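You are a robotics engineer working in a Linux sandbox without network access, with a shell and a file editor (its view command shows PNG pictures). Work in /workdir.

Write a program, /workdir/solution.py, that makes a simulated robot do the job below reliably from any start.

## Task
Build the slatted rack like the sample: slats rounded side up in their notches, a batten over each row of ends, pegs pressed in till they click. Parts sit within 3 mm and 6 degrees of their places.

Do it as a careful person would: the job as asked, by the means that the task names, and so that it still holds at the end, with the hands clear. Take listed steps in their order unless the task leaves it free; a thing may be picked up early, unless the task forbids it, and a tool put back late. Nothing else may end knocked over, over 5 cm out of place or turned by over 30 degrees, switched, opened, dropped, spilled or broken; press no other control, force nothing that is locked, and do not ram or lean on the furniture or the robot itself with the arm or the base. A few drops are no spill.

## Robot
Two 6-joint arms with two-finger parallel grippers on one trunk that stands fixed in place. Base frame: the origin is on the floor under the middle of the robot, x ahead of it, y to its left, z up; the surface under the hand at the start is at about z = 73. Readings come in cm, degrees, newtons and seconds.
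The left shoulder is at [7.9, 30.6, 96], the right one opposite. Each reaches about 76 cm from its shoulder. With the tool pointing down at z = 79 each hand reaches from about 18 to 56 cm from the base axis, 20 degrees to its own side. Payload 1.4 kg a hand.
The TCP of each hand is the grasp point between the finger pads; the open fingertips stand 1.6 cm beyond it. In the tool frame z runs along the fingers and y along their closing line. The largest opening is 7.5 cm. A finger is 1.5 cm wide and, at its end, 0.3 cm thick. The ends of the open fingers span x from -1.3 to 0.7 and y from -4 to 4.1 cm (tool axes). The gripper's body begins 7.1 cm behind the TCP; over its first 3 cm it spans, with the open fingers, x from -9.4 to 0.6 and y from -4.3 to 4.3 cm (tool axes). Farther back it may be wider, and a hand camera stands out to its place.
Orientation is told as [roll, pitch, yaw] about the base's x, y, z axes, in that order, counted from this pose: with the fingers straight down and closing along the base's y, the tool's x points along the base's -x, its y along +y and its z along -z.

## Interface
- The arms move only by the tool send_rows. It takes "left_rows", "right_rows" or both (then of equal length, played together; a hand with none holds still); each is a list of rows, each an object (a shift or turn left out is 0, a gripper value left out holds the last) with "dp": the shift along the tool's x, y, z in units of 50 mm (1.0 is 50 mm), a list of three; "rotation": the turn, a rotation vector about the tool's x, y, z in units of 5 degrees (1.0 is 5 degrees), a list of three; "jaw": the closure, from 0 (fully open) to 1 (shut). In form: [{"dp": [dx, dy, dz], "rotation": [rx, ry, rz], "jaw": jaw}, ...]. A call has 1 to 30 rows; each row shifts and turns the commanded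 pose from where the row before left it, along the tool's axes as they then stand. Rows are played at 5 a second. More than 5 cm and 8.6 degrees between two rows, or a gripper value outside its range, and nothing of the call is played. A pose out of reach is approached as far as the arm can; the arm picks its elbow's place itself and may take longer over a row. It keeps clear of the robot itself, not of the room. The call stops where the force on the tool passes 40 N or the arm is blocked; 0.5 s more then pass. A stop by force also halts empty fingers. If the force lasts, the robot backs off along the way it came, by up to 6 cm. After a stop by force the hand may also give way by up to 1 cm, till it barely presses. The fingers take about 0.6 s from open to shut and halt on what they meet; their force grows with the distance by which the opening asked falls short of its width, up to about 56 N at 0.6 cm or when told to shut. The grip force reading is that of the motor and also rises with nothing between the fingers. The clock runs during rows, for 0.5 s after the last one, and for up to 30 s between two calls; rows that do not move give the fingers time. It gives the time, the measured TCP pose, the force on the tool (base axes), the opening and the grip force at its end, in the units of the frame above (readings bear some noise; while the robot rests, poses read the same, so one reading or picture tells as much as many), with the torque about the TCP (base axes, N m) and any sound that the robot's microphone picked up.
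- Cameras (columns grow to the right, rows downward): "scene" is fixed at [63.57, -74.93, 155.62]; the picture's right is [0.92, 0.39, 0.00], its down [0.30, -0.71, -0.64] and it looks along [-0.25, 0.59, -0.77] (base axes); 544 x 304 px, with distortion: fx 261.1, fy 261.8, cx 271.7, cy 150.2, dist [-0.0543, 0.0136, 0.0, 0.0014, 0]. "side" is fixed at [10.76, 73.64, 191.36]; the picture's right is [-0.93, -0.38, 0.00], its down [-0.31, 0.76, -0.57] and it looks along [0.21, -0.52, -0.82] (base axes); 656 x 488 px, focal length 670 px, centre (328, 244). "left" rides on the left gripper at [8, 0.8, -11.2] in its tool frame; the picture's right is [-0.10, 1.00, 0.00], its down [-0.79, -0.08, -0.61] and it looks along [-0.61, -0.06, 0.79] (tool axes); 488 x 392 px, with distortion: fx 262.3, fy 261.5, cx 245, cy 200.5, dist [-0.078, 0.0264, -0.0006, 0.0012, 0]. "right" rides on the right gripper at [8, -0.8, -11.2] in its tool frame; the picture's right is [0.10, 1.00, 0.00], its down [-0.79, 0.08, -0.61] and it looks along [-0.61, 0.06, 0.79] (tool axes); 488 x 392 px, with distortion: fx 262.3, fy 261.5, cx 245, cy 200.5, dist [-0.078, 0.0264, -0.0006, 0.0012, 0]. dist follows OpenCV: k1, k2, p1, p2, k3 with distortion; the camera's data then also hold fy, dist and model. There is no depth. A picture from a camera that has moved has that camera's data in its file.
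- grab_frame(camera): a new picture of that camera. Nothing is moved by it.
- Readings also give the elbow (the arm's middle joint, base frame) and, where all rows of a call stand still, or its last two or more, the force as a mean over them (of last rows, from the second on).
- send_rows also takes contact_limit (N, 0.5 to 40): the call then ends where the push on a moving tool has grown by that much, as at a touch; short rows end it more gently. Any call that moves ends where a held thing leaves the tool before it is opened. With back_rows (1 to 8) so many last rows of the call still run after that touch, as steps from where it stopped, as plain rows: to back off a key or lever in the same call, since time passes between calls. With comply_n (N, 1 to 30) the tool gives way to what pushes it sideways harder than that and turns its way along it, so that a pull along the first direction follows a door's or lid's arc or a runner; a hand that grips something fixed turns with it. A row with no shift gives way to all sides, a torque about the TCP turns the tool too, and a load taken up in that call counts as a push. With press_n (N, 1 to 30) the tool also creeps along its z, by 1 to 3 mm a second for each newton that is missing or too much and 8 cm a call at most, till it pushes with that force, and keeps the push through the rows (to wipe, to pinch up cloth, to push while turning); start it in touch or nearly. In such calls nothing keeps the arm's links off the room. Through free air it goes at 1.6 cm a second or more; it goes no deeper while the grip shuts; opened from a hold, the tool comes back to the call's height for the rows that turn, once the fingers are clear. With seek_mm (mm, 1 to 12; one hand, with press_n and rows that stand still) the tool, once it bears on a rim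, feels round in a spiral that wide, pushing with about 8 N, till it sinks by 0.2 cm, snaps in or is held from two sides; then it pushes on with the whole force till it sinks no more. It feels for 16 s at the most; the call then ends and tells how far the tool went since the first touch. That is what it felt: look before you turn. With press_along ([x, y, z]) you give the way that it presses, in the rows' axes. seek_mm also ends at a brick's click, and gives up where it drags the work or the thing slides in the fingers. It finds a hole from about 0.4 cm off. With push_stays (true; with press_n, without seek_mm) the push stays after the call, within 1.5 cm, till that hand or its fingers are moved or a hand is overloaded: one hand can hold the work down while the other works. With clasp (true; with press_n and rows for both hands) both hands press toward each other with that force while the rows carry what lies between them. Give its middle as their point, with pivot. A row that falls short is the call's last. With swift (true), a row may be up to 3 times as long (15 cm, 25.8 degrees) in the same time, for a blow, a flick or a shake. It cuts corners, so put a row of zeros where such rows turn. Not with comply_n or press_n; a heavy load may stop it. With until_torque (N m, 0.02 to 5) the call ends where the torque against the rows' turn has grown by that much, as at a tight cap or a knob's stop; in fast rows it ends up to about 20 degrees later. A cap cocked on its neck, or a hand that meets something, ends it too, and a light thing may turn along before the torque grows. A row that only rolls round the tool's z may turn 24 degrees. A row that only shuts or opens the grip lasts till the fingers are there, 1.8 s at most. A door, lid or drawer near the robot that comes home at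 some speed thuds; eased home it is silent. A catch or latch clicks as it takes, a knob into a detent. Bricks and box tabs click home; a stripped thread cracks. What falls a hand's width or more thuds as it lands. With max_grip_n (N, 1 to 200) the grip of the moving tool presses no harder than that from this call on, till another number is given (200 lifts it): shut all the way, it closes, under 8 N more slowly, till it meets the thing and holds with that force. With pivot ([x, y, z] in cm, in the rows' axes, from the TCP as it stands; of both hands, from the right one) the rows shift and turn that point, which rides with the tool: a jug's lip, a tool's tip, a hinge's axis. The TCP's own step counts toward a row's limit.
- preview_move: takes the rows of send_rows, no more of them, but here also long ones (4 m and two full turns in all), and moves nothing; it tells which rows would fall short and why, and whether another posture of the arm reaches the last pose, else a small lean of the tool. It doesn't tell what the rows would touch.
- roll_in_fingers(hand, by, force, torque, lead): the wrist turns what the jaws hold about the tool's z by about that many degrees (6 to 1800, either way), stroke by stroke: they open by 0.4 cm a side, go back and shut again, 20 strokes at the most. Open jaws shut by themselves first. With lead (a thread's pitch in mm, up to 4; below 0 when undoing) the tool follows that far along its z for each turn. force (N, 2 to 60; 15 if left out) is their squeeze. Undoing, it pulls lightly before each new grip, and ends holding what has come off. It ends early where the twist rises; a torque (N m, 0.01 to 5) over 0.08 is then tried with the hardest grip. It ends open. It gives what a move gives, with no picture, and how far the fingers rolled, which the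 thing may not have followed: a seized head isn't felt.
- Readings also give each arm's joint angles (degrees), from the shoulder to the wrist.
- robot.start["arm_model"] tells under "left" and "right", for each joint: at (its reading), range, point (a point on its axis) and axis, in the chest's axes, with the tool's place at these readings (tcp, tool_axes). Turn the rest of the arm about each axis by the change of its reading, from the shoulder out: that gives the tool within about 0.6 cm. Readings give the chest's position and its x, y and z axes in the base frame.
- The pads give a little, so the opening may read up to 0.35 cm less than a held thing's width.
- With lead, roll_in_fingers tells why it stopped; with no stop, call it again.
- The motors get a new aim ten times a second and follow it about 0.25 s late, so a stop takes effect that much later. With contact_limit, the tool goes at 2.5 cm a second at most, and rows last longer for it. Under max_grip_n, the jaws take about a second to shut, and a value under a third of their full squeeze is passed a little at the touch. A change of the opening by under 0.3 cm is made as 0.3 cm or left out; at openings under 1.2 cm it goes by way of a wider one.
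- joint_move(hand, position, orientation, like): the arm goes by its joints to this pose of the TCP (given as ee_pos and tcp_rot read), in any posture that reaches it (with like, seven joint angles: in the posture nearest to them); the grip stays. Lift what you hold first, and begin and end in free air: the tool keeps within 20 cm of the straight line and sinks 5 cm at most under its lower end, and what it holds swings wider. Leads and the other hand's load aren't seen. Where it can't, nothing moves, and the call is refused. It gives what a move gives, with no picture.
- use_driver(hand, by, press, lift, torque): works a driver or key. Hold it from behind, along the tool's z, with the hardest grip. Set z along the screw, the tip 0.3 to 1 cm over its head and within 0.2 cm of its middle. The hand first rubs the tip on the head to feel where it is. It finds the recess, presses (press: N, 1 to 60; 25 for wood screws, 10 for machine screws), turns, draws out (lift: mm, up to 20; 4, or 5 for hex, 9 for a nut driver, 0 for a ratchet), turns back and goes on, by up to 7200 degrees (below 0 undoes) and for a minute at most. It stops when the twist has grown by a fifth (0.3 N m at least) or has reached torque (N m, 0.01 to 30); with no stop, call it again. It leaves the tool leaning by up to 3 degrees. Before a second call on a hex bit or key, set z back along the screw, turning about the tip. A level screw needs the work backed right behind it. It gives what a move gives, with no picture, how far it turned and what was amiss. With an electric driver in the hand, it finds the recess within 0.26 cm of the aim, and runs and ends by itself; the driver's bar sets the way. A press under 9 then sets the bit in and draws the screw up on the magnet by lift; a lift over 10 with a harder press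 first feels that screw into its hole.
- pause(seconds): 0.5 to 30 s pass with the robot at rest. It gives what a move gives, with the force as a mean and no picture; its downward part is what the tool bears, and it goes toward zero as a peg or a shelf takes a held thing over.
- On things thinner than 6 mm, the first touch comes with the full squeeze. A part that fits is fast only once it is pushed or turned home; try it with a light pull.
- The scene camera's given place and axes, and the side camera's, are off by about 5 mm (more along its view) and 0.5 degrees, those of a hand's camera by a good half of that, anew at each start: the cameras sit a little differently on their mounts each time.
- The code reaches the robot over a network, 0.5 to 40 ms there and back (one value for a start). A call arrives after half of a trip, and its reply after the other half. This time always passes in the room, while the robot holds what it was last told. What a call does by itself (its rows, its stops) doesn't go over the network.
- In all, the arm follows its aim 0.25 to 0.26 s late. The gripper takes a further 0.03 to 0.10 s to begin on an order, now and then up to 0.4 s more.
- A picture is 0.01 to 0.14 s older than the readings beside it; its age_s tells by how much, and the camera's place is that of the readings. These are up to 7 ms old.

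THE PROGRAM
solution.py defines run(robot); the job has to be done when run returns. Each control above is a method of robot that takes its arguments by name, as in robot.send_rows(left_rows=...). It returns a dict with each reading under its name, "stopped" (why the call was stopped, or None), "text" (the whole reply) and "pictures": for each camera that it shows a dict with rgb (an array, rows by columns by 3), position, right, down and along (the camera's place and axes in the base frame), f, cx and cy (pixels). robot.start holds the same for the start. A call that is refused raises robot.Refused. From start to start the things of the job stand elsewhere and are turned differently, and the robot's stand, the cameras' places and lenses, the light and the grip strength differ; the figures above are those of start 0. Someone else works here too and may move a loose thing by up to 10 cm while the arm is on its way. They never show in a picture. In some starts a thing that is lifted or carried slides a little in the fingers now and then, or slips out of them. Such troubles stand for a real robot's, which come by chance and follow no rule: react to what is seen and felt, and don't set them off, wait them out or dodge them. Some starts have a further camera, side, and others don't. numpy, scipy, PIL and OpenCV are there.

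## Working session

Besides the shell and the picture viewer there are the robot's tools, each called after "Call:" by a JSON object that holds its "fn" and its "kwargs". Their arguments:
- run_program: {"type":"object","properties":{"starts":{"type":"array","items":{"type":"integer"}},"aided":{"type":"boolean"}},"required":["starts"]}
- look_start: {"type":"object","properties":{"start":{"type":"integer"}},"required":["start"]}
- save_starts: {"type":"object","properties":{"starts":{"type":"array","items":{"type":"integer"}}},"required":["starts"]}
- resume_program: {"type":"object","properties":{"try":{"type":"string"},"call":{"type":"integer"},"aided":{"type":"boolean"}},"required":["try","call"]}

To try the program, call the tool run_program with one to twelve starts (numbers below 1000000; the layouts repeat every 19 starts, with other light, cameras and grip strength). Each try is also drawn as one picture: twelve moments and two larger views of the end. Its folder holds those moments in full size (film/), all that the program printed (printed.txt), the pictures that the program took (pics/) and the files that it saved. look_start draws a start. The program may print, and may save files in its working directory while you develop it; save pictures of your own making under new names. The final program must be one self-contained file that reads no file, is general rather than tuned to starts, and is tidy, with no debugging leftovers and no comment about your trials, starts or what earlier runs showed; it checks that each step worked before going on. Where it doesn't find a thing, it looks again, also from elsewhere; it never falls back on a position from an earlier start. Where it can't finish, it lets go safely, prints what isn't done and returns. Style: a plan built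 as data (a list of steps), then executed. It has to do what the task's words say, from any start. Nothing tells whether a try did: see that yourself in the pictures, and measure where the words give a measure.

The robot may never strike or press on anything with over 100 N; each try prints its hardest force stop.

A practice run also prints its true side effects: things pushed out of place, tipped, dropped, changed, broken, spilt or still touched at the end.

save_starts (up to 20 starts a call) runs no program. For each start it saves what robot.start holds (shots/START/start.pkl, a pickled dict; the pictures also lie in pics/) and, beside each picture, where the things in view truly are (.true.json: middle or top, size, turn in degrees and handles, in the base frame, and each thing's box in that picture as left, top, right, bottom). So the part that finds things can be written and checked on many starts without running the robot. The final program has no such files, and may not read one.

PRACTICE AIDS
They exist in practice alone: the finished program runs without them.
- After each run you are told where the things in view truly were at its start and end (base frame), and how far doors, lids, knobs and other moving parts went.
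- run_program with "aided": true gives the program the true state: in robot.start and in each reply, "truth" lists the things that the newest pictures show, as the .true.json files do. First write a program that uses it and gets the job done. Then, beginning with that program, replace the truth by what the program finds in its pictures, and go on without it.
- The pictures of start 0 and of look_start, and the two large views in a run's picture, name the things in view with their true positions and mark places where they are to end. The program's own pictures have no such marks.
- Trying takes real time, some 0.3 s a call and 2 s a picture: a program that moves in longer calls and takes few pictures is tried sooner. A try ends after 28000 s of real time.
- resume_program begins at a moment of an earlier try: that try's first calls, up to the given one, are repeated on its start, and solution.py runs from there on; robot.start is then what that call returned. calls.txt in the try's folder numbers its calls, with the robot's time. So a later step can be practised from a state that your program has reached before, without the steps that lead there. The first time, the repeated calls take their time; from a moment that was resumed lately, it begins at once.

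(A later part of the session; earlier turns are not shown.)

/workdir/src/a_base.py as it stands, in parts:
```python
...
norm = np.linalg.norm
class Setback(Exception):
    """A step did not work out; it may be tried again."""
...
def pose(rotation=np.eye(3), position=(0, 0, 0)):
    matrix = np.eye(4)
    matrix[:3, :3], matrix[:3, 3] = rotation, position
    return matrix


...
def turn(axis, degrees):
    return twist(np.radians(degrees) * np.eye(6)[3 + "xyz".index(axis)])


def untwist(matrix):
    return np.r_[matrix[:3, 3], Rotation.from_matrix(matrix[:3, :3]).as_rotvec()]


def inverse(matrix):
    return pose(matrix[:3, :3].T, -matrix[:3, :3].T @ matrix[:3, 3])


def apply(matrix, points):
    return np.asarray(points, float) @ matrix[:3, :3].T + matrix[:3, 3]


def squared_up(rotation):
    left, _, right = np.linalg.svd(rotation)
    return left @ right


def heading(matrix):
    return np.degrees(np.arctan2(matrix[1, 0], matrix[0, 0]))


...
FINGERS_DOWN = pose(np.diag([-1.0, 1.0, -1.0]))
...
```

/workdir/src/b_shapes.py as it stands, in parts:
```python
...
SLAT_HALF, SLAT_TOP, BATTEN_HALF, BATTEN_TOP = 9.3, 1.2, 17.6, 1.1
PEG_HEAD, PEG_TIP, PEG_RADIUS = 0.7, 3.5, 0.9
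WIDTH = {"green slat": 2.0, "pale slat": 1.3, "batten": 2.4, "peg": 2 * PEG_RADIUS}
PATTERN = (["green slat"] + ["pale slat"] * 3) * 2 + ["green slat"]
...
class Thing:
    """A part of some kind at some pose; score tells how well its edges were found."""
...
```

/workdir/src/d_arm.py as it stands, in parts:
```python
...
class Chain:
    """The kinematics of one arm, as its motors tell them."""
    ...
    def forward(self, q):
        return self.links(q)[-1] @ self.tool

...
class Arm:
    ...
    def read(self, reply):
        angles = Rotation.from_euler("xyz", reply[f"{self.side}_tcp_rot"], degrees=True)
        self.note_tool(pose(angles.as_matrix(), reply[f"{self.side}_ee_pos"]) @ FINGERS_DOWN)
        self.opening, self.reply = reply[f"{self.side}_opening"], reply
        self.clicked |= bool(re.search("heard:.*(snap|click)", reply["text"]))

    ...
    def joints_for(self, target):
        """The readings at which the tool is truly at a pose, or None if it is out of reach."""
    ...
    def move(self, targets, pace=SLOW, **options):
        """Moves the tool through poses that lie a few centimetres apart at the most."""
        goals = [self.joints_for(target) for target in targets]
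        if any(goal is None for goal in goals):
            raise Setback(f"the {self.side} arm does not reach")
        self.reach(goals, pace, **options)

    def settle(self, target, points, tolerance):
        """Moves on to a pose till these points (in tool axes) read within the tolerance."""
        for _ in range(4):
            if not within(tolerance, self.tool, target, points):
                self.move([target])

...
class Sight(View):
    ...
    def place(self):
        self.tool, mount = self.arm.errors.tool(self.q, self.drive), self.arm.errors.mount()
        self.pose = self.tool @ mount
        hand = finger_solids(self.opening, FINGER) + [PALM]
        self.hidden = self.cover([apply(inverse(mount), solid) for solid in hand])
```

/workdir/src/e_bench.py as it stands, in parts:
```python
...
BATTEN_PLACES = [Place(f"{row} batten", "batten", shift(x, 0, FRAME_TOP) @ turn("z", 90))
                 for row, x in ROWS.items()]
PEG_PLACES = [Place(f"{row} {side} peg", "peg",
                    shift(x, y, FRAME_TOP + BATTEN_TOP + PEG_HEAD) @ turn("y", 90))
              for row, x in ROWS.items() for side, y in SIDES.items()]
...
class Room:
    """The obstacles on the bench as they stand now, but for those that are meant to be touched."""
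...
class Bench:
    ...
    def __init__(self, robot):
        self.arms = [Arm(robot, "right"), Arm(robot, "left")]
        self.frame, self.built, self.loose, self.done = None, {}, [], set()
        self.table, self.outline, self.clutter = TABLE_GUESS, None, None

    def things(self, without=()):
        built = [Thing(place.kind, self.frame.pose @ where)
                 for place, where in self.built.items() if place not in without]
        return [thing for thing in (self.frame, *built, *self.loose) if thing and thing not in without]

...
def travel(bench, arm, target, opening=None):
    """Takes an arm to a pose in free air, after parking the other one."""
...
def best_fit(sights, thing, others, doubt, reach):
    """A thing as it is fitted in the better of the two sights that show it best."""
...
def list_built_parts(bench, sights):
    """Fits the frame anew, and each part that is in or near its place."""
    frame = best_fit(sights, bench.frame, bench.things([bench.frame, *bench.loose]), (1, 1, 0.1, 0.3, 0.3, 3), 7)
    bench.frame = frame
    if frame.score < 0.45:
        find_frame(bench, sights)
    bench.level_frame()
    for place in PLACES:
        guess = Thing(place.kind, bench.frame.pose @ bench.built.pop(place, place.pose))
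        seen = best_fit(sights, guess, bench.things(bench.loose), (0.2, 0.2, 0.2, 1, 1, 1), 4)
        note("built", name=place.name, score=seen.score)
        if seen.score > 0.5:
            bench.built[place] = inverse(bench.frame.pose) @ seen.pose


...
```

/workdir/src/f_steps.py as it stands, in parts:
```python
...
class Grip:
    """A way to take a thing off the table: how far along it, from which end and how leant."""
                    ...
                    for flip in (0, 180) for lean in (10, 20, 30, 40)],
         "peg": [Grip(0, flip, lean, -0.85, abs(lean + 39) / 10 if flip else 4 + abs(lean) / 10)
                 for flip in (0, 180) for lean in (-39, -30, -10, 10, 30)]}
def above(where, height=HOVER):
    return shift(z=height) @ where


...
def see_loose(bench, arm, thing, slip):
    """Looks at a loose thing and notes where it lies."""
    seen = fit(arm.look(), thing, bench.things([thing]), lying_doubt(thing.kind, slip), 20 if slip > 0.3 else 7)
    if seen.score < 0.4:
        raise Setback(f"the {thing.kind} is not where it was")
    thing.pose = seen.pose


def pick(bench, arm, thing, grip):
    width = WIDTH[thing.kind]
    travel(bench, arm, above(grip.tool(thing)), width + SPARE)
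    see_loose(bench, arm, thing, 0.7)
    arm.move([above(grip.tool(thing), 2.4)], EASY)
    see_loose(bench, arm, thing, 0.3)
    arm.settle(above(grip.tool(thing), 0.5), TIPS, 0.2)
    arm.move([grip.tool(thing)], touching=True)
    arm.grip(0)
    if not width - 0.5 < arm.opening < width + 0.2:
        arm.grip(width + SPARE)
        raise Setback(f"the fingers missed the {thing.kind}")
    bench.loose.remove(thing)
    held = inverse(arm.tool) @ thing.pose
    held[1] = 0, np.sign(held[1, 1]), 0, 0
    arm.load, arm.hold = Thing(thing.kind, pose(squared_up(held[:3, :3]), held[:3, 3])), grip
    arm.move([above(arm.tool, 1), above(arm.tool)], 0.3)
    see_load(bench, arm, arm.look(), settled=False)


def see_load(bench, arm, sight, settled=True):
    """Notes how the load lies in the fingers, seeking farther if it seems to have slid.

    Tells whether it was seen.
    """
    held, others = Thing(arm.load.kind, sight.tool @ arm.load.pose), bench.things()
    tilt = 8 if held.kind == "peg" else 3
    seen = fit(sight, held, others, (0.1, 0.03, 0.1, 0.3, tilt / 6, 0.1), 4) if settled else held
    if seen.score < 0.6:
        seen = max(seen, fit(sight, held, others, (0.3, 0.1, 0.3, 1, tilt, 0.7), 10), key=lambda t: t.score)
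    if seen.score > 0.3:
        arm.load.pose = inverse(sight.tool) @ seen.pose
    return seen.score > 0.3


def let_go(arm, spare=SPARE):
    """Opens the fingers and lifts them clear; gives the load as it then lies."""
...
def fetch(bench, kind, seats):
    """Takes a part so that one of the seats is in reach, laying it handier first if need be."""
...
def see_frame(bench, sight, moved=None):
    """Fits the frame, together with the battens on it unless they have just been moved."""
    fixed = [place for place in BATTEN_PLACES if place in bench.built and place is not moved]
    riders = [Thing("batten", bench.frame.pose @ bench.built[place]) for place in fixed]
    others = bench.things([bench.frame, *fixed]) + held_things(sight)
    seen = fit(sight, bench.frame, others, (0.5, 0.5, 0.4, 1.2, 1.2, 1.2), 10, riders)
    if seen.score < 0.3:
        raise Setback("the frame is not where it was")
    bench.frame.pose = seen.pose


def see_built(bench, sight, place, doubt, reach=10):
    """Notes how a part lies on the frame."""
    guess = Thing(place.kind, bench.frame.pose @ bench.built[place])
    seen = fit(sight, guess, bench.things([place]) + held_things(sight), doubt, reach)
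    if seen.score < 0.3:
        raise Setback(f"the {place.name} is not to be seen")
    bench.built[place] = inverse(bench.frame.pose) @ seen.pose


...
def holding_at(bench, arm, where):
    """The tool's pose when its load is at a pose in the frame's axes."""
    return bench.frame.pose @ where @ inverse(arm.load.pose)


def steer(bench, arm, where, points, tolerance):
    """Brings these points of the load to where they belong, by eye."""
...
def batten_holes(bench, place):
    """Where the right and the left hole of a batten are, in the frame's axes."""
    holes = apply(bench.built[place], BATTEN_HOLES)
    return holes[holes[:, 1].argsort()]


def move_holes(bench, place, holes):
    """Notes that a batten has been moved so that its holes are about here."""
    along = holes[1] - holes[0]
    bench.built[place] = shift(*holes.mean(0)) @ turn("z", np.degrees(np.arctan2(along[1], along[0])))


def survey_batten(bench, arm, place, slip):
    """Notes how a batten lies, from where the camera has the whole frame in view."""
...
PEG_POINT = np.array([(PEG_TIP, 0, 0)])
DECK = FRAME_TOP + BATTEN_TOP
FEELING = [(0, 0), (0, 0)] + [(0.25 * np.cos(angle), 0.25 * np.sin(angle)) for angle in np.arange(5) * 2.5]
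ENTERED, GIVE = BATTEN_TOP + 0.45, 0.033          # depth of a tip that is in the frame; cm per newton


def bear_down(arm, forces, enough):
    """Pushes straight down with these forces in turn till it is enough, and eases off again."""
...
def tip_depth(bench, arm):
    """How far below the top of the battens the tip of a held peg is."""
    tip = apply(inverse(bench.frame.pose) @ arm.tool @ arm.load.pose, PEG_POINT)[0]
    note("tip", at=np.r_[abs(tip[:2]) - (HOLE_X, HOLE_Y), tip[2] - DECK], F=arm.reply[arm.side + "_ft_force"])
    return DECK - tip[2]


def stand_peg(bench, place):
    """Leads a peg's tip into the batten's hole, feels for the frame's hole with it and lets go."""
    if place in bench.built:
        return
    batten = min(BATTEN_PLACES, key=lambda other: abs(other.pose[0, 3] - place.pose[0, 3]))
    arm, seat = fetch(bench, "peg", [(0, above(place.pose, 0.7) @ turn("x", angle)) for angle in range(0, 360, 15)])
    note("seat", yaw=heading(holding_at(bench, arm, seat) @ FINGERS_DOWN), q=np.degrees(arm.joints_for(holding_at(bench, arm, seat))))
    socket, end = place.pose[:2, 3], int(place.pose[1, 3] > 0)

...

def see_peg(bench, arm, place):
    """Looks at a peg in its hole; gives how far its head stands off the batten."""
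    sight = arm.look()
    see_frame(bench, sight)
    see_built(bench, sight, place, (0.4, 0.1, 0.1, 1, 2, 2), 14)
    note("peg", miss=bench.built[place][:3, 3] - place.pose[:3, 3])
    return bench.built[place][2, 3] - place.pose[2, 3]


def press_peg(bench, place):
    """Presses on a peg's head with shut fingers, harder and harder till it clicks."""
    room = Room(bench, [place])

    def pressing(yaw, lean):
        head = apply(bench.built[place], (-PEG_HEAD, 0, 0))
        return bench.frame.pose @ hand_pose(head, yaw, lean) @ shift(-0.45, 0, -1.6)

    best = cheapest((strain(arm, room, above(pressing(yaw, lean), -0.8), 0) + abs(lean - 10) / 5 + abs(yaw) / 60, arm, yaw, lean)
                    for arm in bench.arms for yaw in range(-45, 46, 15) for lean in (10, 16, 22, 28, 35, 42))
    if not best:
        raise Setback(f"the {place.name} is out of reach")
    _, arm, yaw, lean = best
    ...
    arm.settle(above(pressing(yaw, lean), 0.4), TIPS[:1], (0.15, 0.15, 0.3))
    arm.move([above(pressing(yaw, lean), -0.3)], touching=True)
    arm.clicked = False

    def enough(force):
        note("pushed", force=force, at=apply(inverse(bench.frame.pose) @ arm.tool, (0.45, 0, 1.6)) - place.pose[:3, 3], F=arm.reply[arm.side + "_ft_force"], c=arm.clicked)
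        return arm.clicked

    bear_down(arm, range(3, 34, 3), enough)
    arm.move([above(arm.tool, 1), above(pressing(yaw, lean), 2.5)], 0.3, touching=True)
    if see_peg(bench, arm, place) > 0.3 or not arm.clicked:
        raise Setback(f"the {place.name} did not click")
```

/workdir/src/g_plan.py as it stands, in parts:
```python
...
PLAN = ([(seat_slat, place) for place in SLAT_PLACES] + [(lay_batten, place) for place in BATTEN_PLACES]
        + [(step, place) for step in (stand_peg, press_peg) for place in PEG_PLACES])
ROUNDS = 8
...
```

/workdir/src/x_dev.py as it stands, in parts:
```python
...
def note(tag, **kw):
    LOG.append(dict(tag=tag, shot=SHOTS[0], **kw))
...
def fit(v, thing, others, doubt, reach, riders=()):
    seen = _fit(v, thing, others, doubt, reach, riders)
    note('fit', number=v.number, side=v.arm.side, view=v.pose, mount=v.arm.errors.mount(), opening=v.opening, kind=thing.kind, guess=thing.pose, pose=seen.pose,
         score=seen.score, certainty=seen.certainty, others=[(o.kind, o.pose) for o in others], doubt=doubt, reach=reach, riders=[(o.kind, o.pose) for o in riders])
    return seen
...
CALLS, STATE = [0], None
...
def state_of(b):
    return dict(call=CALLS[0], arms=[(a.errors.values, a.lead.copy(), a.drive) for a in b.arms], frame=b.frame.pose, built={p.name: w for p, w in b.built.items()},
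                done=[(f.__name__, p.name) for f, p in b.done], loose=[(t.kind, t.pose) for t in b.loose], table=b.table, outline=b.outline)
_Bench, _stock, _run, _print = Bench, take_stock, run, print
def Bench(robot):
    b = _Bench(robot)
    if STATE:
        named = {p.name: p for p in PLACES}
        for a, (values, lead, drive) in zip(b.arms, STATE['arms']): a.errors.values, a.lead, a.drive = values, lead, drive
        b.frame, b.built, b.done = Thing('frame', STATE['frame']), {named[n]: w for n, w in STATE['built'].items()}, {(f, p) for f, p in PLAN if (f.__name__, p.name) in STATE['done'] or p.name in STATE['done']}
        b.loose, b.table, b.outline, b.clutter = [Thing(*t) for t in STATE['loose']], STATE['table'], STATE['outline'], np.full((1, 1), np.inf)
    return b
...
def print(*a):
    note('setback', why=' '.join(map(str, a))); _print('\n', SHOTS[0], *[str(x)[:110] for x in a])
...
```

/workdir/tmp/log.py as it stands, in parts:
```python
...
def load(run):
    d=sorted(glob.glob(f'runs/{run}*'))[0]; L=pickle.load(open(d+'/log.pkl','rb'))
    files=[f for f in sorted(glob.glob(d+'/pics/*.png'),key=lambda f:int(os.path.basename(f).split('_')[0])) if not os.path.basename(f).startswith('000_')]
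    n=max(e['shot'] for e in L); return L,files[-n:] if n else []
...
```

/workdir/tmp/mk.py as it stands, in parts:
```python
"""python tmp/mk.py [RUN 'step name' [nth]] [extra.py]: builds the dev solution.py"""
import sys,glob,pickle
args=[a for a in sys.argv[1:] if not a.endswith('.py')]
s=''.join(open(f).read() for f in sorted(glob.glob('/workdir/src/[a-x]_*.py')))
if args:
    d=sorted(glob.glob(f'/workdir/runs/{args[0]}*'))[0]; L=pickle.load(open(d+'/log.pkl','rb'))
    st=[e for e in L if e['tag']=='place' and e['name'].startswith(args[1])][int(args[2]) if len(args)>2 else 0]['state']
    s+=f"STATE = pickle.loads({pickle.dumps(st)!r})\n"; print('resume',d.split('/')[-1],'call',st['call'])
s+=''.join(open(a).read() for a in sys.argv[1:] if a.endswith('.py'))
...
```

```bash
cd /workdir && python - <<'E'
import re
p='src/f_steps.py'; s=open(p).read()
s=s.replace('''"peg": [Grip(0, flip, lean, -0.85, abs(lean + 39) / 10 if flip else 4 + abs(lean) / 10)''','''"peg": [Grip(0.45 if flip else -0.45, flip, lean, -0.85, abs(lean + 39) / 10 if flip else 2 + abs(lean) / 10)''')
s=s.replace('''    see_loose(bench, arm, thing, 0.3)
''','''    see_loose(bench, arm, thing, 0.3)
    if thing.kind == "peg":
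        tilt = -np.degrees(np.arcsin(thing.pose[2, 0]))
        note("tilt", tilt=tilt)
        thing.pose = thing.pose @ turn("y", min(PEG_RESTS, key=lambda rest: abs(rest - tilt)) - tilt)
''')
s=s.replace('''    tilt = 8 if held.kind == "peg" else 3
    seen = fit(sight, held, others, (0.1, 0.03, 0.1, 0.3, tilt / 6, 0.1), 4) if settled else held
    if seen.score < 0.6:
        seen = max(seen, fit(sight, held, others, (0.3, 0.1, 0.3, 1, tilt, 0.7), 10), key=lambda t: t.score)
    if seen.score > 0.3:
        arm.load.pose = inverse(sight.tool) @ seen.pose
    return seen.score > 0.3
''','''    tilt = 0.7 if held.kind == "peg" else 3
    seen = fit(sight, held, others, (0.1, 0.03, 0.1, 0.3, 0.5, 0.1), 4) if settled else held
    if seen.score < 0.6:
        slid = fit(sight, held, others, (0.3, 0.1, 0.3, 1, tilt, 0.7), 10)
        seen = slid if slid.score > seen.score + 0.1 else seen
    if seen.score > 0.2:
        arm.load.pose = inverse(sight.tool) @ seen.pose
    return seen.score > 0.2
''')
a=s.index('def stand_peg'); b=s.index('def see_peg')
s=s[:a]+'''def set_peg(bench, place):
    """Leads a peg's tip into the batten's hole, feels for the frame's hole and pushes it in."""
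    if place in bench.built:
        return
    batten = min(BATTEN_PLACES, key=lambda other: abs(other.pose[0, 3] - place.pose[0, 3]))
    survey_batten(bench, bench.arms[0], batten, 0.4)
    arm, seat = fetch(bench, "peg", [(0, above(place.pose, 0.25) @ turn("x", angle)) for angle in range(0, 360, 15)])
    note("seat", yaw=heading(holding_at(bench, arm, seat) @ FINGERS_DOWN), q=np.degrees(arm.joints_for(holding_at(bench, arm, seat))))
    socket, end = place.pose[:2, 3], int(place.pose[1, 3] > 0)
    ahead = (seat @ inverse(arm.load.pose))[:2, 2]

    def peg(spot, depth):
        return pose(seat[:3, :3], (*spot, DECK + PEG_TIP - depth))

    def bring(spot, *depths):
        arm.move([holding_at(bench, arm, peg(spot, depths[0]))], touching=True)
        arm.settle(holding_at(bench, arm, peg(spot, depths[0])), apply(arm.load.pose, PEG_POINT), (0.15, 0.15, 0.3))
        arm.move([holding_at(bench, arm, peg(spot, depths[1]))], touching=True)

    def finds_hole(hole):
        for error in np.outer((0, 0.35, -0.35), ahead / norm(ahead)):
            bring(hole + error, -0.4, 0.95)
            if tip_depth(bench, arm) > 0.45:
                return finds_socket(socket + 0.8 * error)
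            arm.move([above(arm.tool, 0.6)], touching=True)

    def finds_socket(middle):
        for number, offset in enumerate(FEELING):
            def enough(force):
                depth = tip_depth(bench, arm) - GIVE * force
                return arm.clicked or depth > HOME - 0.2 or (force > 12 + 2 * number and depth < ENTERED - 0.15)

            bring(middle + offset, 0.7, 1.4)
            bear_down(arm, FORCES, enough)
            if tip_depth(bench, arm) > ENTERED:
                return True

    arm.clicked = False
    for _ in range(3):
        hole = batten_holes(bench, batten)[end, :2]
        travel(bench, arm, holding_at(bench, arm, peg(hole, -2.5)))
        steer(bench, arm, peg(hole, -0.4), PEG_POINT, (0.15, 0.15, 0.25))
        if finds_hole(hole):
            break
        arm.move([above(arm.tool, 1), above(arm.tool, 2.5)], touching=True)
        survey_batten(bench, arm, batten, 0.5)
    else:
        raise Setback("the peg does not go into its hole")
    if arm.clicked:
        bench.clicked.add(place)
    holes = batten_holes(bench, batten)
    holes[end, :2] = socket
    move_holes(bench, batten, holes)
    bench.built[place] = peg(socket, HOME if arm.clicked else tip_depth(bench, arm))
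    let_go(arm)
    see_peg(bench, arm, place)


'''+s[b:]
s=s.replace('''ENTERED, GIVE = BATTEN_TOP + 0.45, 0.033          # depth of a tip that is in the frame; cm per newton
''','''ENTERED, HOME = BATTEN_TOP + 0.5, PEG_TIP - PEG_HEAD            # depths of a peg's tip
FORCES, GIVE = (2, 4, 6, 9, 12, 15, 18, 21, 24, 27, 30, 33), 0.033     # N; cm per N
''')
s=s.replace('''    room = Room(bench, [place])

    def pressing''','''    if place in bench.clicked:
        return
    room = Room(bench, [place])

    def pressing''')
s=s.replace("bear_down(arm, range(3, 34, 3), enough)","bear_down(arm, FORCES, enough)")
s=s.replace('''        raise Setback(f"the {place.name} did not click")
''','''        raise Setback(f"the {place.name} did not click")
    bench.clicked.add(place)
''')
s=s.replace('''    see_built(bench, sight, place, (0.4, 0.1, 0.1, 1, 2, 2), 14)
    note("peg"''','''    see_built(bench, sight, place, (0.4, 0.1, 0.1, 1, 2, 2), 14, 0)
    note("peg"''')
s=s.replace('def see_built(bench, sight, place, doubt, reach=10):','def see_built(bench, sight, place, doubt, reach=10, least=0.3):').replace('''    if seen.score < 0.3:
        raise Setback(f"the {place.name} is not to be seen")''','''    if seen.score < least:
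        raise Setback(f"the {place.name} is not to be seen")''')
open(p,'w').write(s)
p='src/b_shapes.py'; s=open(p).read()
s=s.replace("PEG_HEAD, PEG_TIP, PEG_RADIUS = 0.7, 3.5, 0.9\n","PEG_HEAD, PEG_TIP, PEG_RADIUS, PEG_RESTS = 0.7, 3.5, 0.9, (0, 12.5)\n")
open(p,'w').write(s)
p='src/e_bench.py'; s=open(p).read()
s=s.replace("self.frame, self.built, self.loose, self.done = None, {}, [], set()","self.frame, self.built, self.loose, self.done, self.clicked = None, {}, [], set(), set()")
s=s.replace('''        guess = Thing(place.kind, bench.frame.pose @ bench.built.pop(place, place.pose))
        seen = best_fit(sights, guess, bench.things(bench.loose), (0.2, 0.2, 0.2, 1, 1, 1), 4)
        note("built", name=place.name, score=seen.score)
        if seen.score > 0.5:
''','''        guess = Thing(place.kind, bench.frame.pose @ bench.built.get(place, place.pose))
        seen = best_fit(sights, guess, bench.things([place, *bench.loose]), (0.2, 0.2, 0.2, 1, 1, 1), 4)
        note("built", name=place.name, score=seen.score)
        if seen.score > 0.55:
''')
open(p,'w').write(s)
p='src/g_plan.py'; s=open(p).read()
s=s.replace("[(step, place) for step in (stand_peg, press_peg) for place in PEG_PLACES]","[(step, place) for place in PEG_PLACES for step in (set_peg, press_peg)]")
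open(p,'w').write(s)
p='src/x_dev.py'; s=open(p).read()
s=s.replace("table=b.table, outline=b.outline)","table=b.table, outline=b.outline, clicked=[p.name for p in b.clicked])")
s=s.replace("        b.loose, b.table,","        b.clicked = {named[n] for n in STATE.get('clicked', [])}\n        b.loose, b.table,")
open(p,'w').write(s)
E
python tmp/mk.py 016 "far right peg"
```

```text
resume 016_start0 call 355
```

Call:
{"fn": "resume_program", "kwargs": {"try": "016_start0", "call": 355, "aided": true}}

```text
start 0: the program ran to its end; ended at 1062 s after 292 calls; force stops 0; side effects: none; picture: runs/022_start0/film.png
truly, at the start (base frame, cm): notched rack frame middle [50.8, -6.6, 74.5], turned -88.0 degrees; wide green slat middle [51.6, 21.9, 73.6], turned -88.0 degrees; narrow pale slat middle [45.5, 35.6, 73.6], turned -96.0 degrees; narrow pale slat middle [33.8, 22.1, 73.6], turned -41.0 degrees; narrow pale slat middle [54.7, 30.7, 73.6], turned -87.0 degrees; wide green slat middle [60.2, -40.8, 73.6], turned 99.0 degrees; narrow pale slat middle [52.8, 15.2, 73.6], turned -84.0 degrees; narrow pale slat middle [47.3, -27.0, 73.6], turned -89.0 degrees; narrow pale slat middle [57.1, -31.0, 73.6], turned -92.0 degrees; wide green slat middle [46.0, -50.6, 73.6], turned 100.0 degrees; dark batten middle [31.0, -5.0, 73.5], turned -90.0 degrees; dark batten middle [35.4, -5.4, 73.5], turned -89.0 degrees; wooden peg middle [44.2, -43.2, 73.9], turned -57.0 degrees; wooden peg middle [26.2, -9.4, 73.9], turned 102.0 degrees; wooden peg middle [25.9, -20.8, 73.7], turned 167.0 degrees; wooden peg middle [41.1, -35.1, 73.7], turned 52.0 degrees
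truly, at the end (base frame, cm): notched rack frame middle [50.7, -6.6, 74.5], turned -88.0 degrees; wide green slat middle [50.3, 6.7, 75.4], turned -88.0 degrees; narrow pale slat middle [50.5, 3.4, 75.4], turned -88.0 degrees; narrow pale slat middle [50.7, -3.3, 75.4], turned -88.0 degrees; narrow pale slat middle [50.6, 0.0, 75.4], turned -88.0 degrees; wide green slat middle [50.8, -6.7, 75.4], turned 92.0 degrees; narrow pale slat middle [50.9, -10.0, 75.4], turned -88.0 degrees; narrow pale slat middle [51.1, -13.4, 75.4], turned -88.0 degrees; narrow pale slat middle [51.2, -16.7, 75.4], turned -88.0 degrees; wide green slat middle [51.3, -20.0, 75.4], turned 92.0 degrees; dark batten middle [42.2, -6.9, 76.6], turned -88.0 degrees; dark batten middle [59.3, -6.4, 76.6], turned -88.0 degrees; wooden peg middle [60.8, -32.0, 73.7], turned -135.0 degrees; wooden peg middle [26.2, -9.4, 73.9], turned 102.0 degrees; wooden peg middle [58.7, 9.9, 76.8], turned -120.0 degrees; wooden peg middle [59.9, -22.6, 76.3], turned -89.0 degrees
[stock 8: 4+11] 
 17 Setback: the frame is not where it was
[stock 25: 4+11] 33 33 
 39 Setback: right arm stopped: stopped in row 7 (right hand): the arm was blocked; the commanded pose is now the measured 

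 47 Setback: the frame is not to be seen

 55 Setback: the frame is not to be seen

 63 Setback: the frame is not to be seen

 71 Setback: the frame is not to be seen

 79 Setback: the frame is not to be seen

 87 Setback: the frame is not to be seen

 87 Not done: set_peg (far left peg), press_peg (far left peg), set_peg (near right peg), press_peg (near right pe
```

```bash
cd /workdir; python tmp/log.py 022 list 9 17 fit tip steer tilt seat fetch | cut -c1-130; python tmp/log.py 022 list 26 40 fit tip steer tilt seat fetch peg send| cut -c1-150 | grep -v "send right [0-9]* t.*F\[[-0-9., ]*\] $"; python tmp/log.py 022 show 13 16 17 37 38 39 k=1 cols=3
```

```text
9 fit frame 0.86 d[ 0.13 -0.   -0.07  0.61 -0.39  0.29] at [50.67 -6.46 72.98]
9 fit batten 0.88 d[ 0.07  0.06 -0.01  0.01  0.    0.26] at [59.04 -6.11 76.02]
9 fit frame 0.88 d[ 0.   -0.    0.    0.01 -0.01  0.01] at [50.67 -6.46 72.98]
9 fit batten 0.95 d[-0.   -0.01 -0.01  0.01  0.    0.01] at [59.05 -6.11 76.01]
9 fetch side=right cost=5.0 along=-0.45 lean=30
10 fit peg 0.65 d[ 0.4  -0.02 -0.09  0.02 -2.37 -1.32] at [ 43.11 -41.93  73.91]
11 fit peg 0.81 d[ 0.01  0.04  0.    0.   -0.26  0.47] at [ 43.14 -41.92  73.92]
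11 tilt tilt=-0.09
12 fit peg 0.25 d[-0.39 -0.    0.26 -0.02 -0.74  0.01] at [ 42.31 -41.7   78.46]
12 seat yaw=-102.23 q=[-10.11, 78.62, 50.76, 46.97, 29.95, 91.89]
13 fit frame 0.72 d[-0.04  0.12  0.07 -1.08  1.01 -0.23] at [50.62 -6.35 73.06]
13 fit peg 0.42 d[-0.01 -0.   -0.03 -0.    0.34 -0.  ] at [ 59.53 -22.56  83.03]
13 fit peg 0.15 d[-0.01 -0.   -0.03 -0.    0.54 -0.04] at [ 59.53 -22.56  83.03]
13 steer miss=[[-0.15, -0.26, 1.93]]
14 fit frame 0.65 d[ 0.02 -0.06 -0.04  0.01  0.38 -0.02] at [50.64 -6.41 73.02]
14 fit peg 0.66 d[-0.03 -0.    0.05  0.   -0.35 -0.01] at [ 59.68 -22.28  81.17]
14 steer miss=[[-0.04, 0.03, 0.17]]
14 tip at=[0.26, -0.15, 0.46] F=[-2.8, 0.2, 3.9]
14 tip at=[0.23, -0.35, 0.48] F=[-1.8, -0.1, 4.2]
14 tip at=[-0.05, 0.1, 0.41] F=[-3.8, -0.1, 5.2]
15 fit frame 0.76 d[ 0.03 -0.07  0.    0.62 -0.49  0.35] at [50.68 -6.48 73.06]
15 fit batten 0.94 d[-0.02  1.19 -0.01  0.01  0.01  6.47] at [57.87 -6.19 76.08]
15 fit frame 0.84 d[-0.   -0.   -0.01 -0.01  0.04 -0.  ] at [50.67 -6.48 73.05]
15 fit batten 0.94 d[-0.   -0.01 -0.    0.01 -0.    0.02] at [57.88 -6.19 76.06]
16 fit frame 0.64 d[-0.01 -0.04 -0.09 -1.14  1.81 -0.46] at [50.67 -6.51 72.96]
16 fit peg 0.26 d[-0.01  0.   -0.04  0.    0.33  0.  ] at [ 60.36 -22.73  82.69]
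16 fit peg 0.15 d[ 0.07  0.06 -0.09 -0.    0.64  0.39] at [ 60.43 -22.69  82.61]
16 steer miss=[[-0.02, -0.41, 1.79]]
17 fit frame 0.28 d[ 0.03 -0.01 -0.06 -0.01 -0.03  0.22] at [50.7  -6.52 72.91]
26 fit frame 0.76 d[ 0.08  0.03 -0.08  0.52 -0.37  0.23] at [50.63 -6.44 72.97]
26 fit batten 0.90 d[0.16 0.7  0.   0.01 0.01 4.02] at [57.13 -6.12 75.97]
26 fit frame 0.77 d[-0.    0.   -0.    0.03  0.01  0.01] at [50.63 -6.44 72.97]
26 fit batten 0.92 d[-0.01  0.    0.    0.01  0.    0.03] at [57.13 -6.12 75.97]
26 fetch side=right cost=5.54 along=-0.45 lean=30
27 fit peg 0.86 d[-0.49 -0.02  0.26  0.01 -2.2  -0.98] at [ 39.83 -36.22  74.28]
28 fit peg 0.78 d[ 0.09  0.   -0.03  0.01  0.15 -0.47] at [ 39.88 -36.16  74.23]
28 tilt tilt=9.61
29 fit peg 0.46 d[-0.08 -0.04  0.03  0.01  0.11 -0.04] at [ 39.47 -35.94  78.54]
29 seat yaw=-103.71 q=[-8.52, 70.66, 57.06, 46.45, 43.68, 95.37]
30 fit frame 0.43 d[-0.15  0.16  0.08 -1.19  1.   -0.12] at [50.48 -6.29 73.05]
30 fit peg 0.87 d[ 0.03 -0.   -0.02  0.   -0.06 -0.  ] at [ 60.68 -22.04  83.03]
30 steer miss=[[0.04, -0.19, 1.9]]
31 fit frame 0.51 d[ 0.05  0.01 -0.08  0.21  0.36  0.23] at [50.52 -6.28 72.97]
31 fit peg 0.86 d[ 0.02  0.01 -0.    0.   -0.04 -0.  ] at [ 60.68 -21.78  81.25]
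31 steer miss=[[-0.11, -0.03, 0.33]]
32 fit frame 0.47 d[ 0.02 -0.07  0.07  0.13 -0.06 -0.05] at [50.55 -6.35 73.04]
32 fit peg 0.92 d[ 0.02  0.01 -0.    0.   -0.04 -0.  ] at [ 60.78 -21.82  80.96]
32 steer miss=[[-0.01, 0.03, -0.0]]
32 tip at=[0.94, -0.49, -0.79] F=[-1.6, -0.8, -0.9]
32 tip at=[0.2, -0.0, -0.89] F=[2.8, -0.8, 3.5]
32 tip at=[0.16, 0.1, -1.16] F=[0.4, 0.8, 4.0]
32 tip at=[0.05, 0.18, -1.61] F=[1.0, 0.1, 6.6]
32 tip at=[0.01, 0.21, -1.84] F=[3.9, 0.0, 8.4]
32 tip at=[-0.2, 0.37, -2.55] F=[1.2, 0.5, 9.9]
32 send right 5 t830.3 [ 59.52 -23.22  78.81] o1.61 F[1.1, 1.1, 14.7] ['heard: snap']
32 tip at=[-0.27, 0.47, -3.05] F=[1.1, 1.1, 14.7]
32 tip at=[0.02, 0.24, -2.51] F=[-0.6, 0.7, -2.4]
33 fit frame 0.60 d[ 0.1  -0.12  0.05 -0.62  0.03 -0.24] at [50.65 -6.46 73.08]
33 fit peg 1.00 d[ 0.22 -0.01  0.02 -0.01  0.14 -0.07] at [ 59.83 -22.44  77.78]
33 peg miss=[-0.02, -0.02, -0.22]
34 fit frame 0.85 d[-0.   -0.06 -0.04  0.61 -0.52  0.22] at [50.65 -6.52 73.01]
34 fit batten 0.93 d[-0.02 -0.09  0.    0.01  0.    0.24] at [56.75 -6.42 76.03]
34 fit frame 0.84 d[-0.    0.   -0.   -0.01  0.   -0.  ] at [50.64 -6.52 73.01]
34 fit batten 0.93 d[-0.    0.    0.    0.01  0.   -0.01] at [56.75 -6.42 76.03]
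34 fetch side=right cost=0.9 along=0.45 lean=-30
35 fit peg 0.73 d[-0.14 -0.09  0.05  0.03  3.44 -2.4 ] at [ 27.16 -20.67  74.06]
36 fit peg 0.62 d[ 0.02  0.07  0.18  0.    2.07 -0.46] at [ 27.08 -20.73  74.22]
36 tilt tilt=13.44
37 fit peg 1.00 d[-0.06 -0.01 -0.   -0.    0.13 -0.06] at [ 26.94 -20.83  78.68]
37 seat yaw=62.4 q=[33.48, 72.31, 42.66, 19.94, 70.11, -22.58]
38 fit frame 0.46 d[-0.3   0.19 -0.31  0.06  1.17 -0.52] at [50.34 -6.34 72.7 ]
38 fit peg 0.63 d[-0.02 -0.    0.04  0.   -0.13 -0.  ] at [53.31  9.46 83.28]
38 steer miss=[[-0.19, -0.2, 2.44]]
39 fit frame 0.74 d[ 0.07 -0.12  0.    0.06  0.22  0.03] at [50.42 -6.45 72.7 ]
39 fit peg 0.47 d[-0.02 -0.    0.04 -0.   -0.13  0.  ] at [53.56  9.6  80.87]
39 fit peg 0.32 d[-0.13  0.01  0.35  0.01  0.04 -0.03] at [53.42  9.32 80.98]
39 steer miss=[[-0.03, 0.04, 0.02]]
39 tip at=[-5.05, -0.34, -0.84] F=[-0.4, -0.5, -0.2]
39 tip at=[0.06, 0.1, -1.2] F=[-1.7, -0.8, 2.5]
39 tip at=[0.02, 0.06, -1.35] F=[3.0, 2.3, 4.6]
39 tip at=[-0.0, -0.03, -1.94] F=[1.9, 0.4, 4.7]
39 tip at=[-0.09, -0.1, -2.23] F=[1.0, 0.2, 11.0]
39 send right 7 t895.6 [58.43  9.6  78.69] o1.66 F[1.8, -0.3, 2.8] ['stops so far: 1', 'stopped in row 7 (right hand): the arm was blocked; the comman
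39 send right 3 t896.9 [58.39  9.56 78.66] o3.14 F[0.9, -0.5, -0.3] ['stops so far: 1']
39 send right 4 t898.2 [57.74  9.15 80.56] o3.14 F[-0.1, -0.4, -0.4] ['stops so far: 1']
39 send right 6 t900.6 [57.72  9.02 83.37] o3.14 F[-0.4, -0.1, -1.5] ['stops so far: 1']
39 send right 26 t906.5 [ 28.03 -36.01 100.28] o3.14 F[1.5, 0.9, 0.9] ['stops so far: 1']
39 send left 2 t907.4 [28.12 36.   99.85] o0.0 F[-1.8, -0.2, -0.5] ['stops so far: 1']
39 send right 3 t908.5 [ 26.04 -40.12 100.19] o0.0 F[2.1, 0.1, 1.1] ['stops so far: 1']
40 send right 8 t910.6 [ 42.05 -43.94  97.97] o0.0 F[-4.5, 1.1, -2.4] ['stops so far: 1']
```

View /workdir/tmp/a.png

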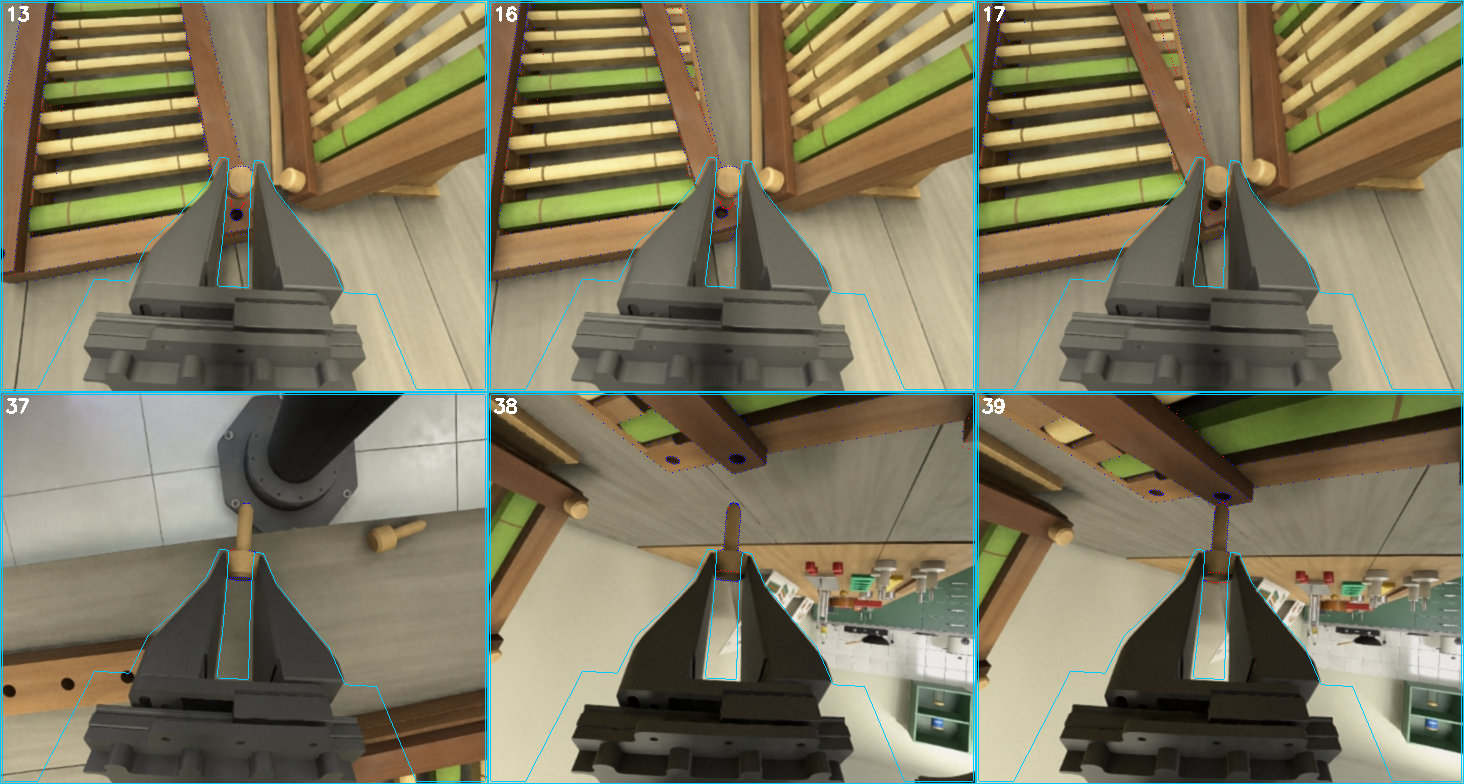

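```bash
cd /workdir && python - <<'E'
exec(open('/workdir/tmp/log.py').read().split("if __name__")[0])
for run,shots in (('022',(32,39)),('019',range(0,100)),('018',range(0,100)),('017',range(100))):
    L,files=load(run); st=[e for e in L if e['tag']=='start'][0]['start']
    ch=Chain(st['arm_model']['right'],pose(squared_up(np.array(st["chest axes"]).T), st["chest position"]))
    for e in L:
        if e['tag']=='send' and e['shot'] in shots and e['side']=='right' and e['aim'] is not None and (e['force'][2]>9 or 'blocked' in str(e['text'])):
            a,b=ch.forward(e['aim']),ch.forward(e['q'])
            print(run,e['shot'],e['rows'],a[:3,3]-b[:3,3],np.degrees(norm(untwist(inverse(a)@b)[3:])).round(1),np.degrees(e['aim']-e['q']),e['force'],str(e['text'])[:90])
        elif e['tag']=='send' and 'blocked' in str(e['text']): print(run,e['shot'],e['text'])
E
grep -n "press_n" exp*.py | head; python tmp/log.py 022 list 47 47 fit | head -12 | cut -c1-120; python tmp/log.py 022 show 42 43 46 47 k=1 cols=2
```

```text
022 32 4 [-3.97 -1.29 -7.12] 14.0 [-0.05  4.21  2.86  2.67 10.03  0.02] [1.2, 0.5, 9.9] []
022 32 5 [-5.15 -1.75 -8.81] 17.5 [-0.11  5.41  3.4   3.14 12.74  0.  ] [1.1, 1.1, 14.7] ['heard: snap']
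022 39 7 [-4.37 -3.48 -8.02] 15.1 [-0.02  5.26  1.11  8.61  1.7   0.02] [1.0, 0.2, 11.0] []
022 39 ['stops so far: 1', 'stopped in row 7 (right hand): the arm was blocked; the commanded pose is now the measured one']
019 16 2 [-2.37 -0.41 -4.52] 12.0 [ 0.09  2.83  1.25  3.71 -9.22  0.2 ] [1.5, -0.7, 9.4] []
019 17 2 [-2.86 -0.37 -5.29] 14.4 [  0.2    3.26   1.29   4.63 -11.16   0.12] [0.2, 0.1, 12.9] []
019 17 2 [-3.3  -0.52 -5.44] 15.4 [  0.2    3.32   1.48   5.37 -11.51  -0.02] [3.0, 0.1, 10.2] []
019 17 4 [-4.02 -0.58 -6.66] 18.5 [  0.03   4.23   1.78   5.46 -14.45  -0.23] [0.6, -0.8, 16.7] []
019 17 2 [-4.55 -0.51 -7.36] 20.8 [  0.11   4.72   1.71   6.26 -16.31  -0.23] [-0.8, 0.3, 18.7] []
019 18 2 [-5.33 -0.69 -8.07] 23.2 [  0.12   5.14   2.11   7.08 -18.12  -0.17] [-0.7, -2.2, 21.0] []
019 18 2 [-6.13 -0.64 -9.  ] 26.0 [  0.15   5.9    2.34   7.32 -20.65  -0.41] [0.0, -0.4, 23.8] []
019 18 4 [-7.12 -0.75 -9.81] 29.2 [  0.09   6.43   2.47   8.68 -23.23  -0.36] [0.3, -0.1, 26.2] []
019 18 9 [-4.61 -0.62 -7.38] 21.0 [  0.01   4.71   1.81   6.61 -16.24  -0.32] [-0.5, 0.1, 20.1] []
019 18 10 [-2.37 -0.42 -4.28] 11.7 [ 0.13  2.76  1.18  4.02 -8.47 -0.14] [0.2, 0.2, 12.3] []
019 19 30 [0.61 3.21 0.36] 40.3 [-11.99  -0.88  -1.74  -2.87 -29.26  19.59] [-4.0, 0.1, 12.2] ['heard: snap']
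47 fit frame 0.29 d[ 0.19 -0.02  0.15 -0.69 -0.43  0.22] at [50.61 -6.47 72.85]
47 fit frame 0.37 d[ 0.23 -0.14  0.2  -0.04 -0.26  0.49] at [50.65 -6.59 72.89]
47 fit frame 0.15 d[-0.57 -0.    0.32 -0.07  5.09  1.91] at [50.43 -6.5  73.37]
47 fit frame 0.19 d[ 1.03 -0.06  0.09  0.94  0.04 -0.9 ] at [50.53 -6.5  73.14]
47 fit frame 0.25 d[ 0.3   0.12  0.01  0.3  -0.4   2.02] at [51.3  -6.38 73.07]
```

View /workdir/tmp/a.png

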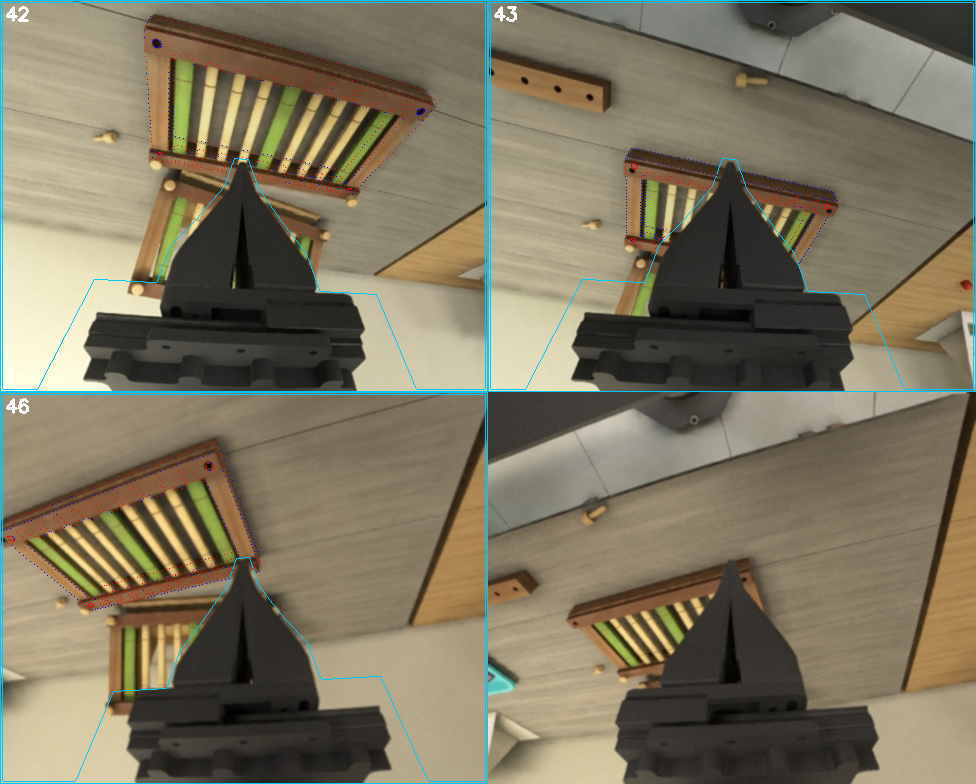

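```bash
cd /workdir && python - <<'E'
exec(open('/workdir/tmp/log.py').read().split("if __name__")[0])
for run in ('012','013','014','015','016'):
    L,files=load(run); out=[]
    tab=[e['table'] for e in L if e['tag']=='stock']
    for e in L:
        if e['tag']=='fit' and e['kind']!='frame' and e['kind']!='fingertips' and e['reach']==7 and abs(e['doubt'][0]-.3)<1e-6 and e['doubt'][2]==.3 and e['score']>.5:
            t=e['view']@inverse(e['mount']); loc=apply(inverse(e['pose']),t[:3,3]); z=apply(e['pose'],(loc[0],0,0))[2]
            out.append(f"{e['side'][0]}{e['kind'][0]}({t[0,3]:.0f},{t[1,3]:.0f}){z-tab[0]:+.2f}")
    print(run,np.round(tab[:1],2),' '.join(out))
    print('   ',[(e['shot'],e['why'][:90]) for e in L if e['tag']=='setback'][:5])
L,_=load('020')
for e in L:
    if e['tag']=='look' and e['truth']:
        print([(t['tilt'],t['foot_top_z']) for t in e['truth'] if 'peg' in t['name']]); break
E
```

```text
012 [73.05] rg(41,-51)+0.01 rp(52,-31)-0.18 rp(43,-27)-0.01 lp(48,15)+0.06 rg(56,-41)-0.23 rg(55,-41)-0.23 rp(31,19)+0.52 lp(50,30)-0.03 lp(41,36)-0.07 lg(47,22)-0.03 rb(35,-16)+0.06
    [(50, 'right arm stopped: stopped in row 8 (right hand): the held thing left the tool; the comman'), (95, 'the slat 9 from the right is not to be seen'), (111, 'the frame is not where it was'), (121, 'the frame is not where it was')]
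013 [] 
    []
014 [] 
    []
015 [73.07] rg(41,-51)-0.03 rp(52,-31)-0.22 rp(52,-34)-0.17 rp(43,-27)-0.05 rp(51,-34)-0.19 lp(48,15)+0.04
    [(29, 'Setback: the frame is not where it was'), (49, 'Setback: the frame is not where it was'), (70, 'Setback: the frame is not where it was')]
016 [73.05] rg(41,-51)+0.02 rp(52,-31)-0.18 rp(42,-27)-0.06 lp(38,18)+0.08 rg(56,-41)-0.31 rp(31,19)+0.45 lp(50,30)-0.07 lp(41,36)+0.01 lg(47,22)-0.09 rb(35,-16)-0.01 rb(31,-16)+0.07 rp(42,-41)+0.86 rp(43,-42)+0.86 rp(44,-42)+1.10
    [(40, 'Setback: the pale slat is not where it was'), (118, 'Setback: the peg is not to be seen in the fingers'), (129, 'Setback: the peg is not to be seen in the fingers'), (140, 'Setback: the peg is not to be seen in the fingers'), (140, 'Not done: far right peg, far left peg, near right peg, near left peg')]
[(89, [73.0, 74.8]), (89, [73.0, 74.8]), (75, [72.2, 75.1]), (79, [72.5, 75.0])]
```

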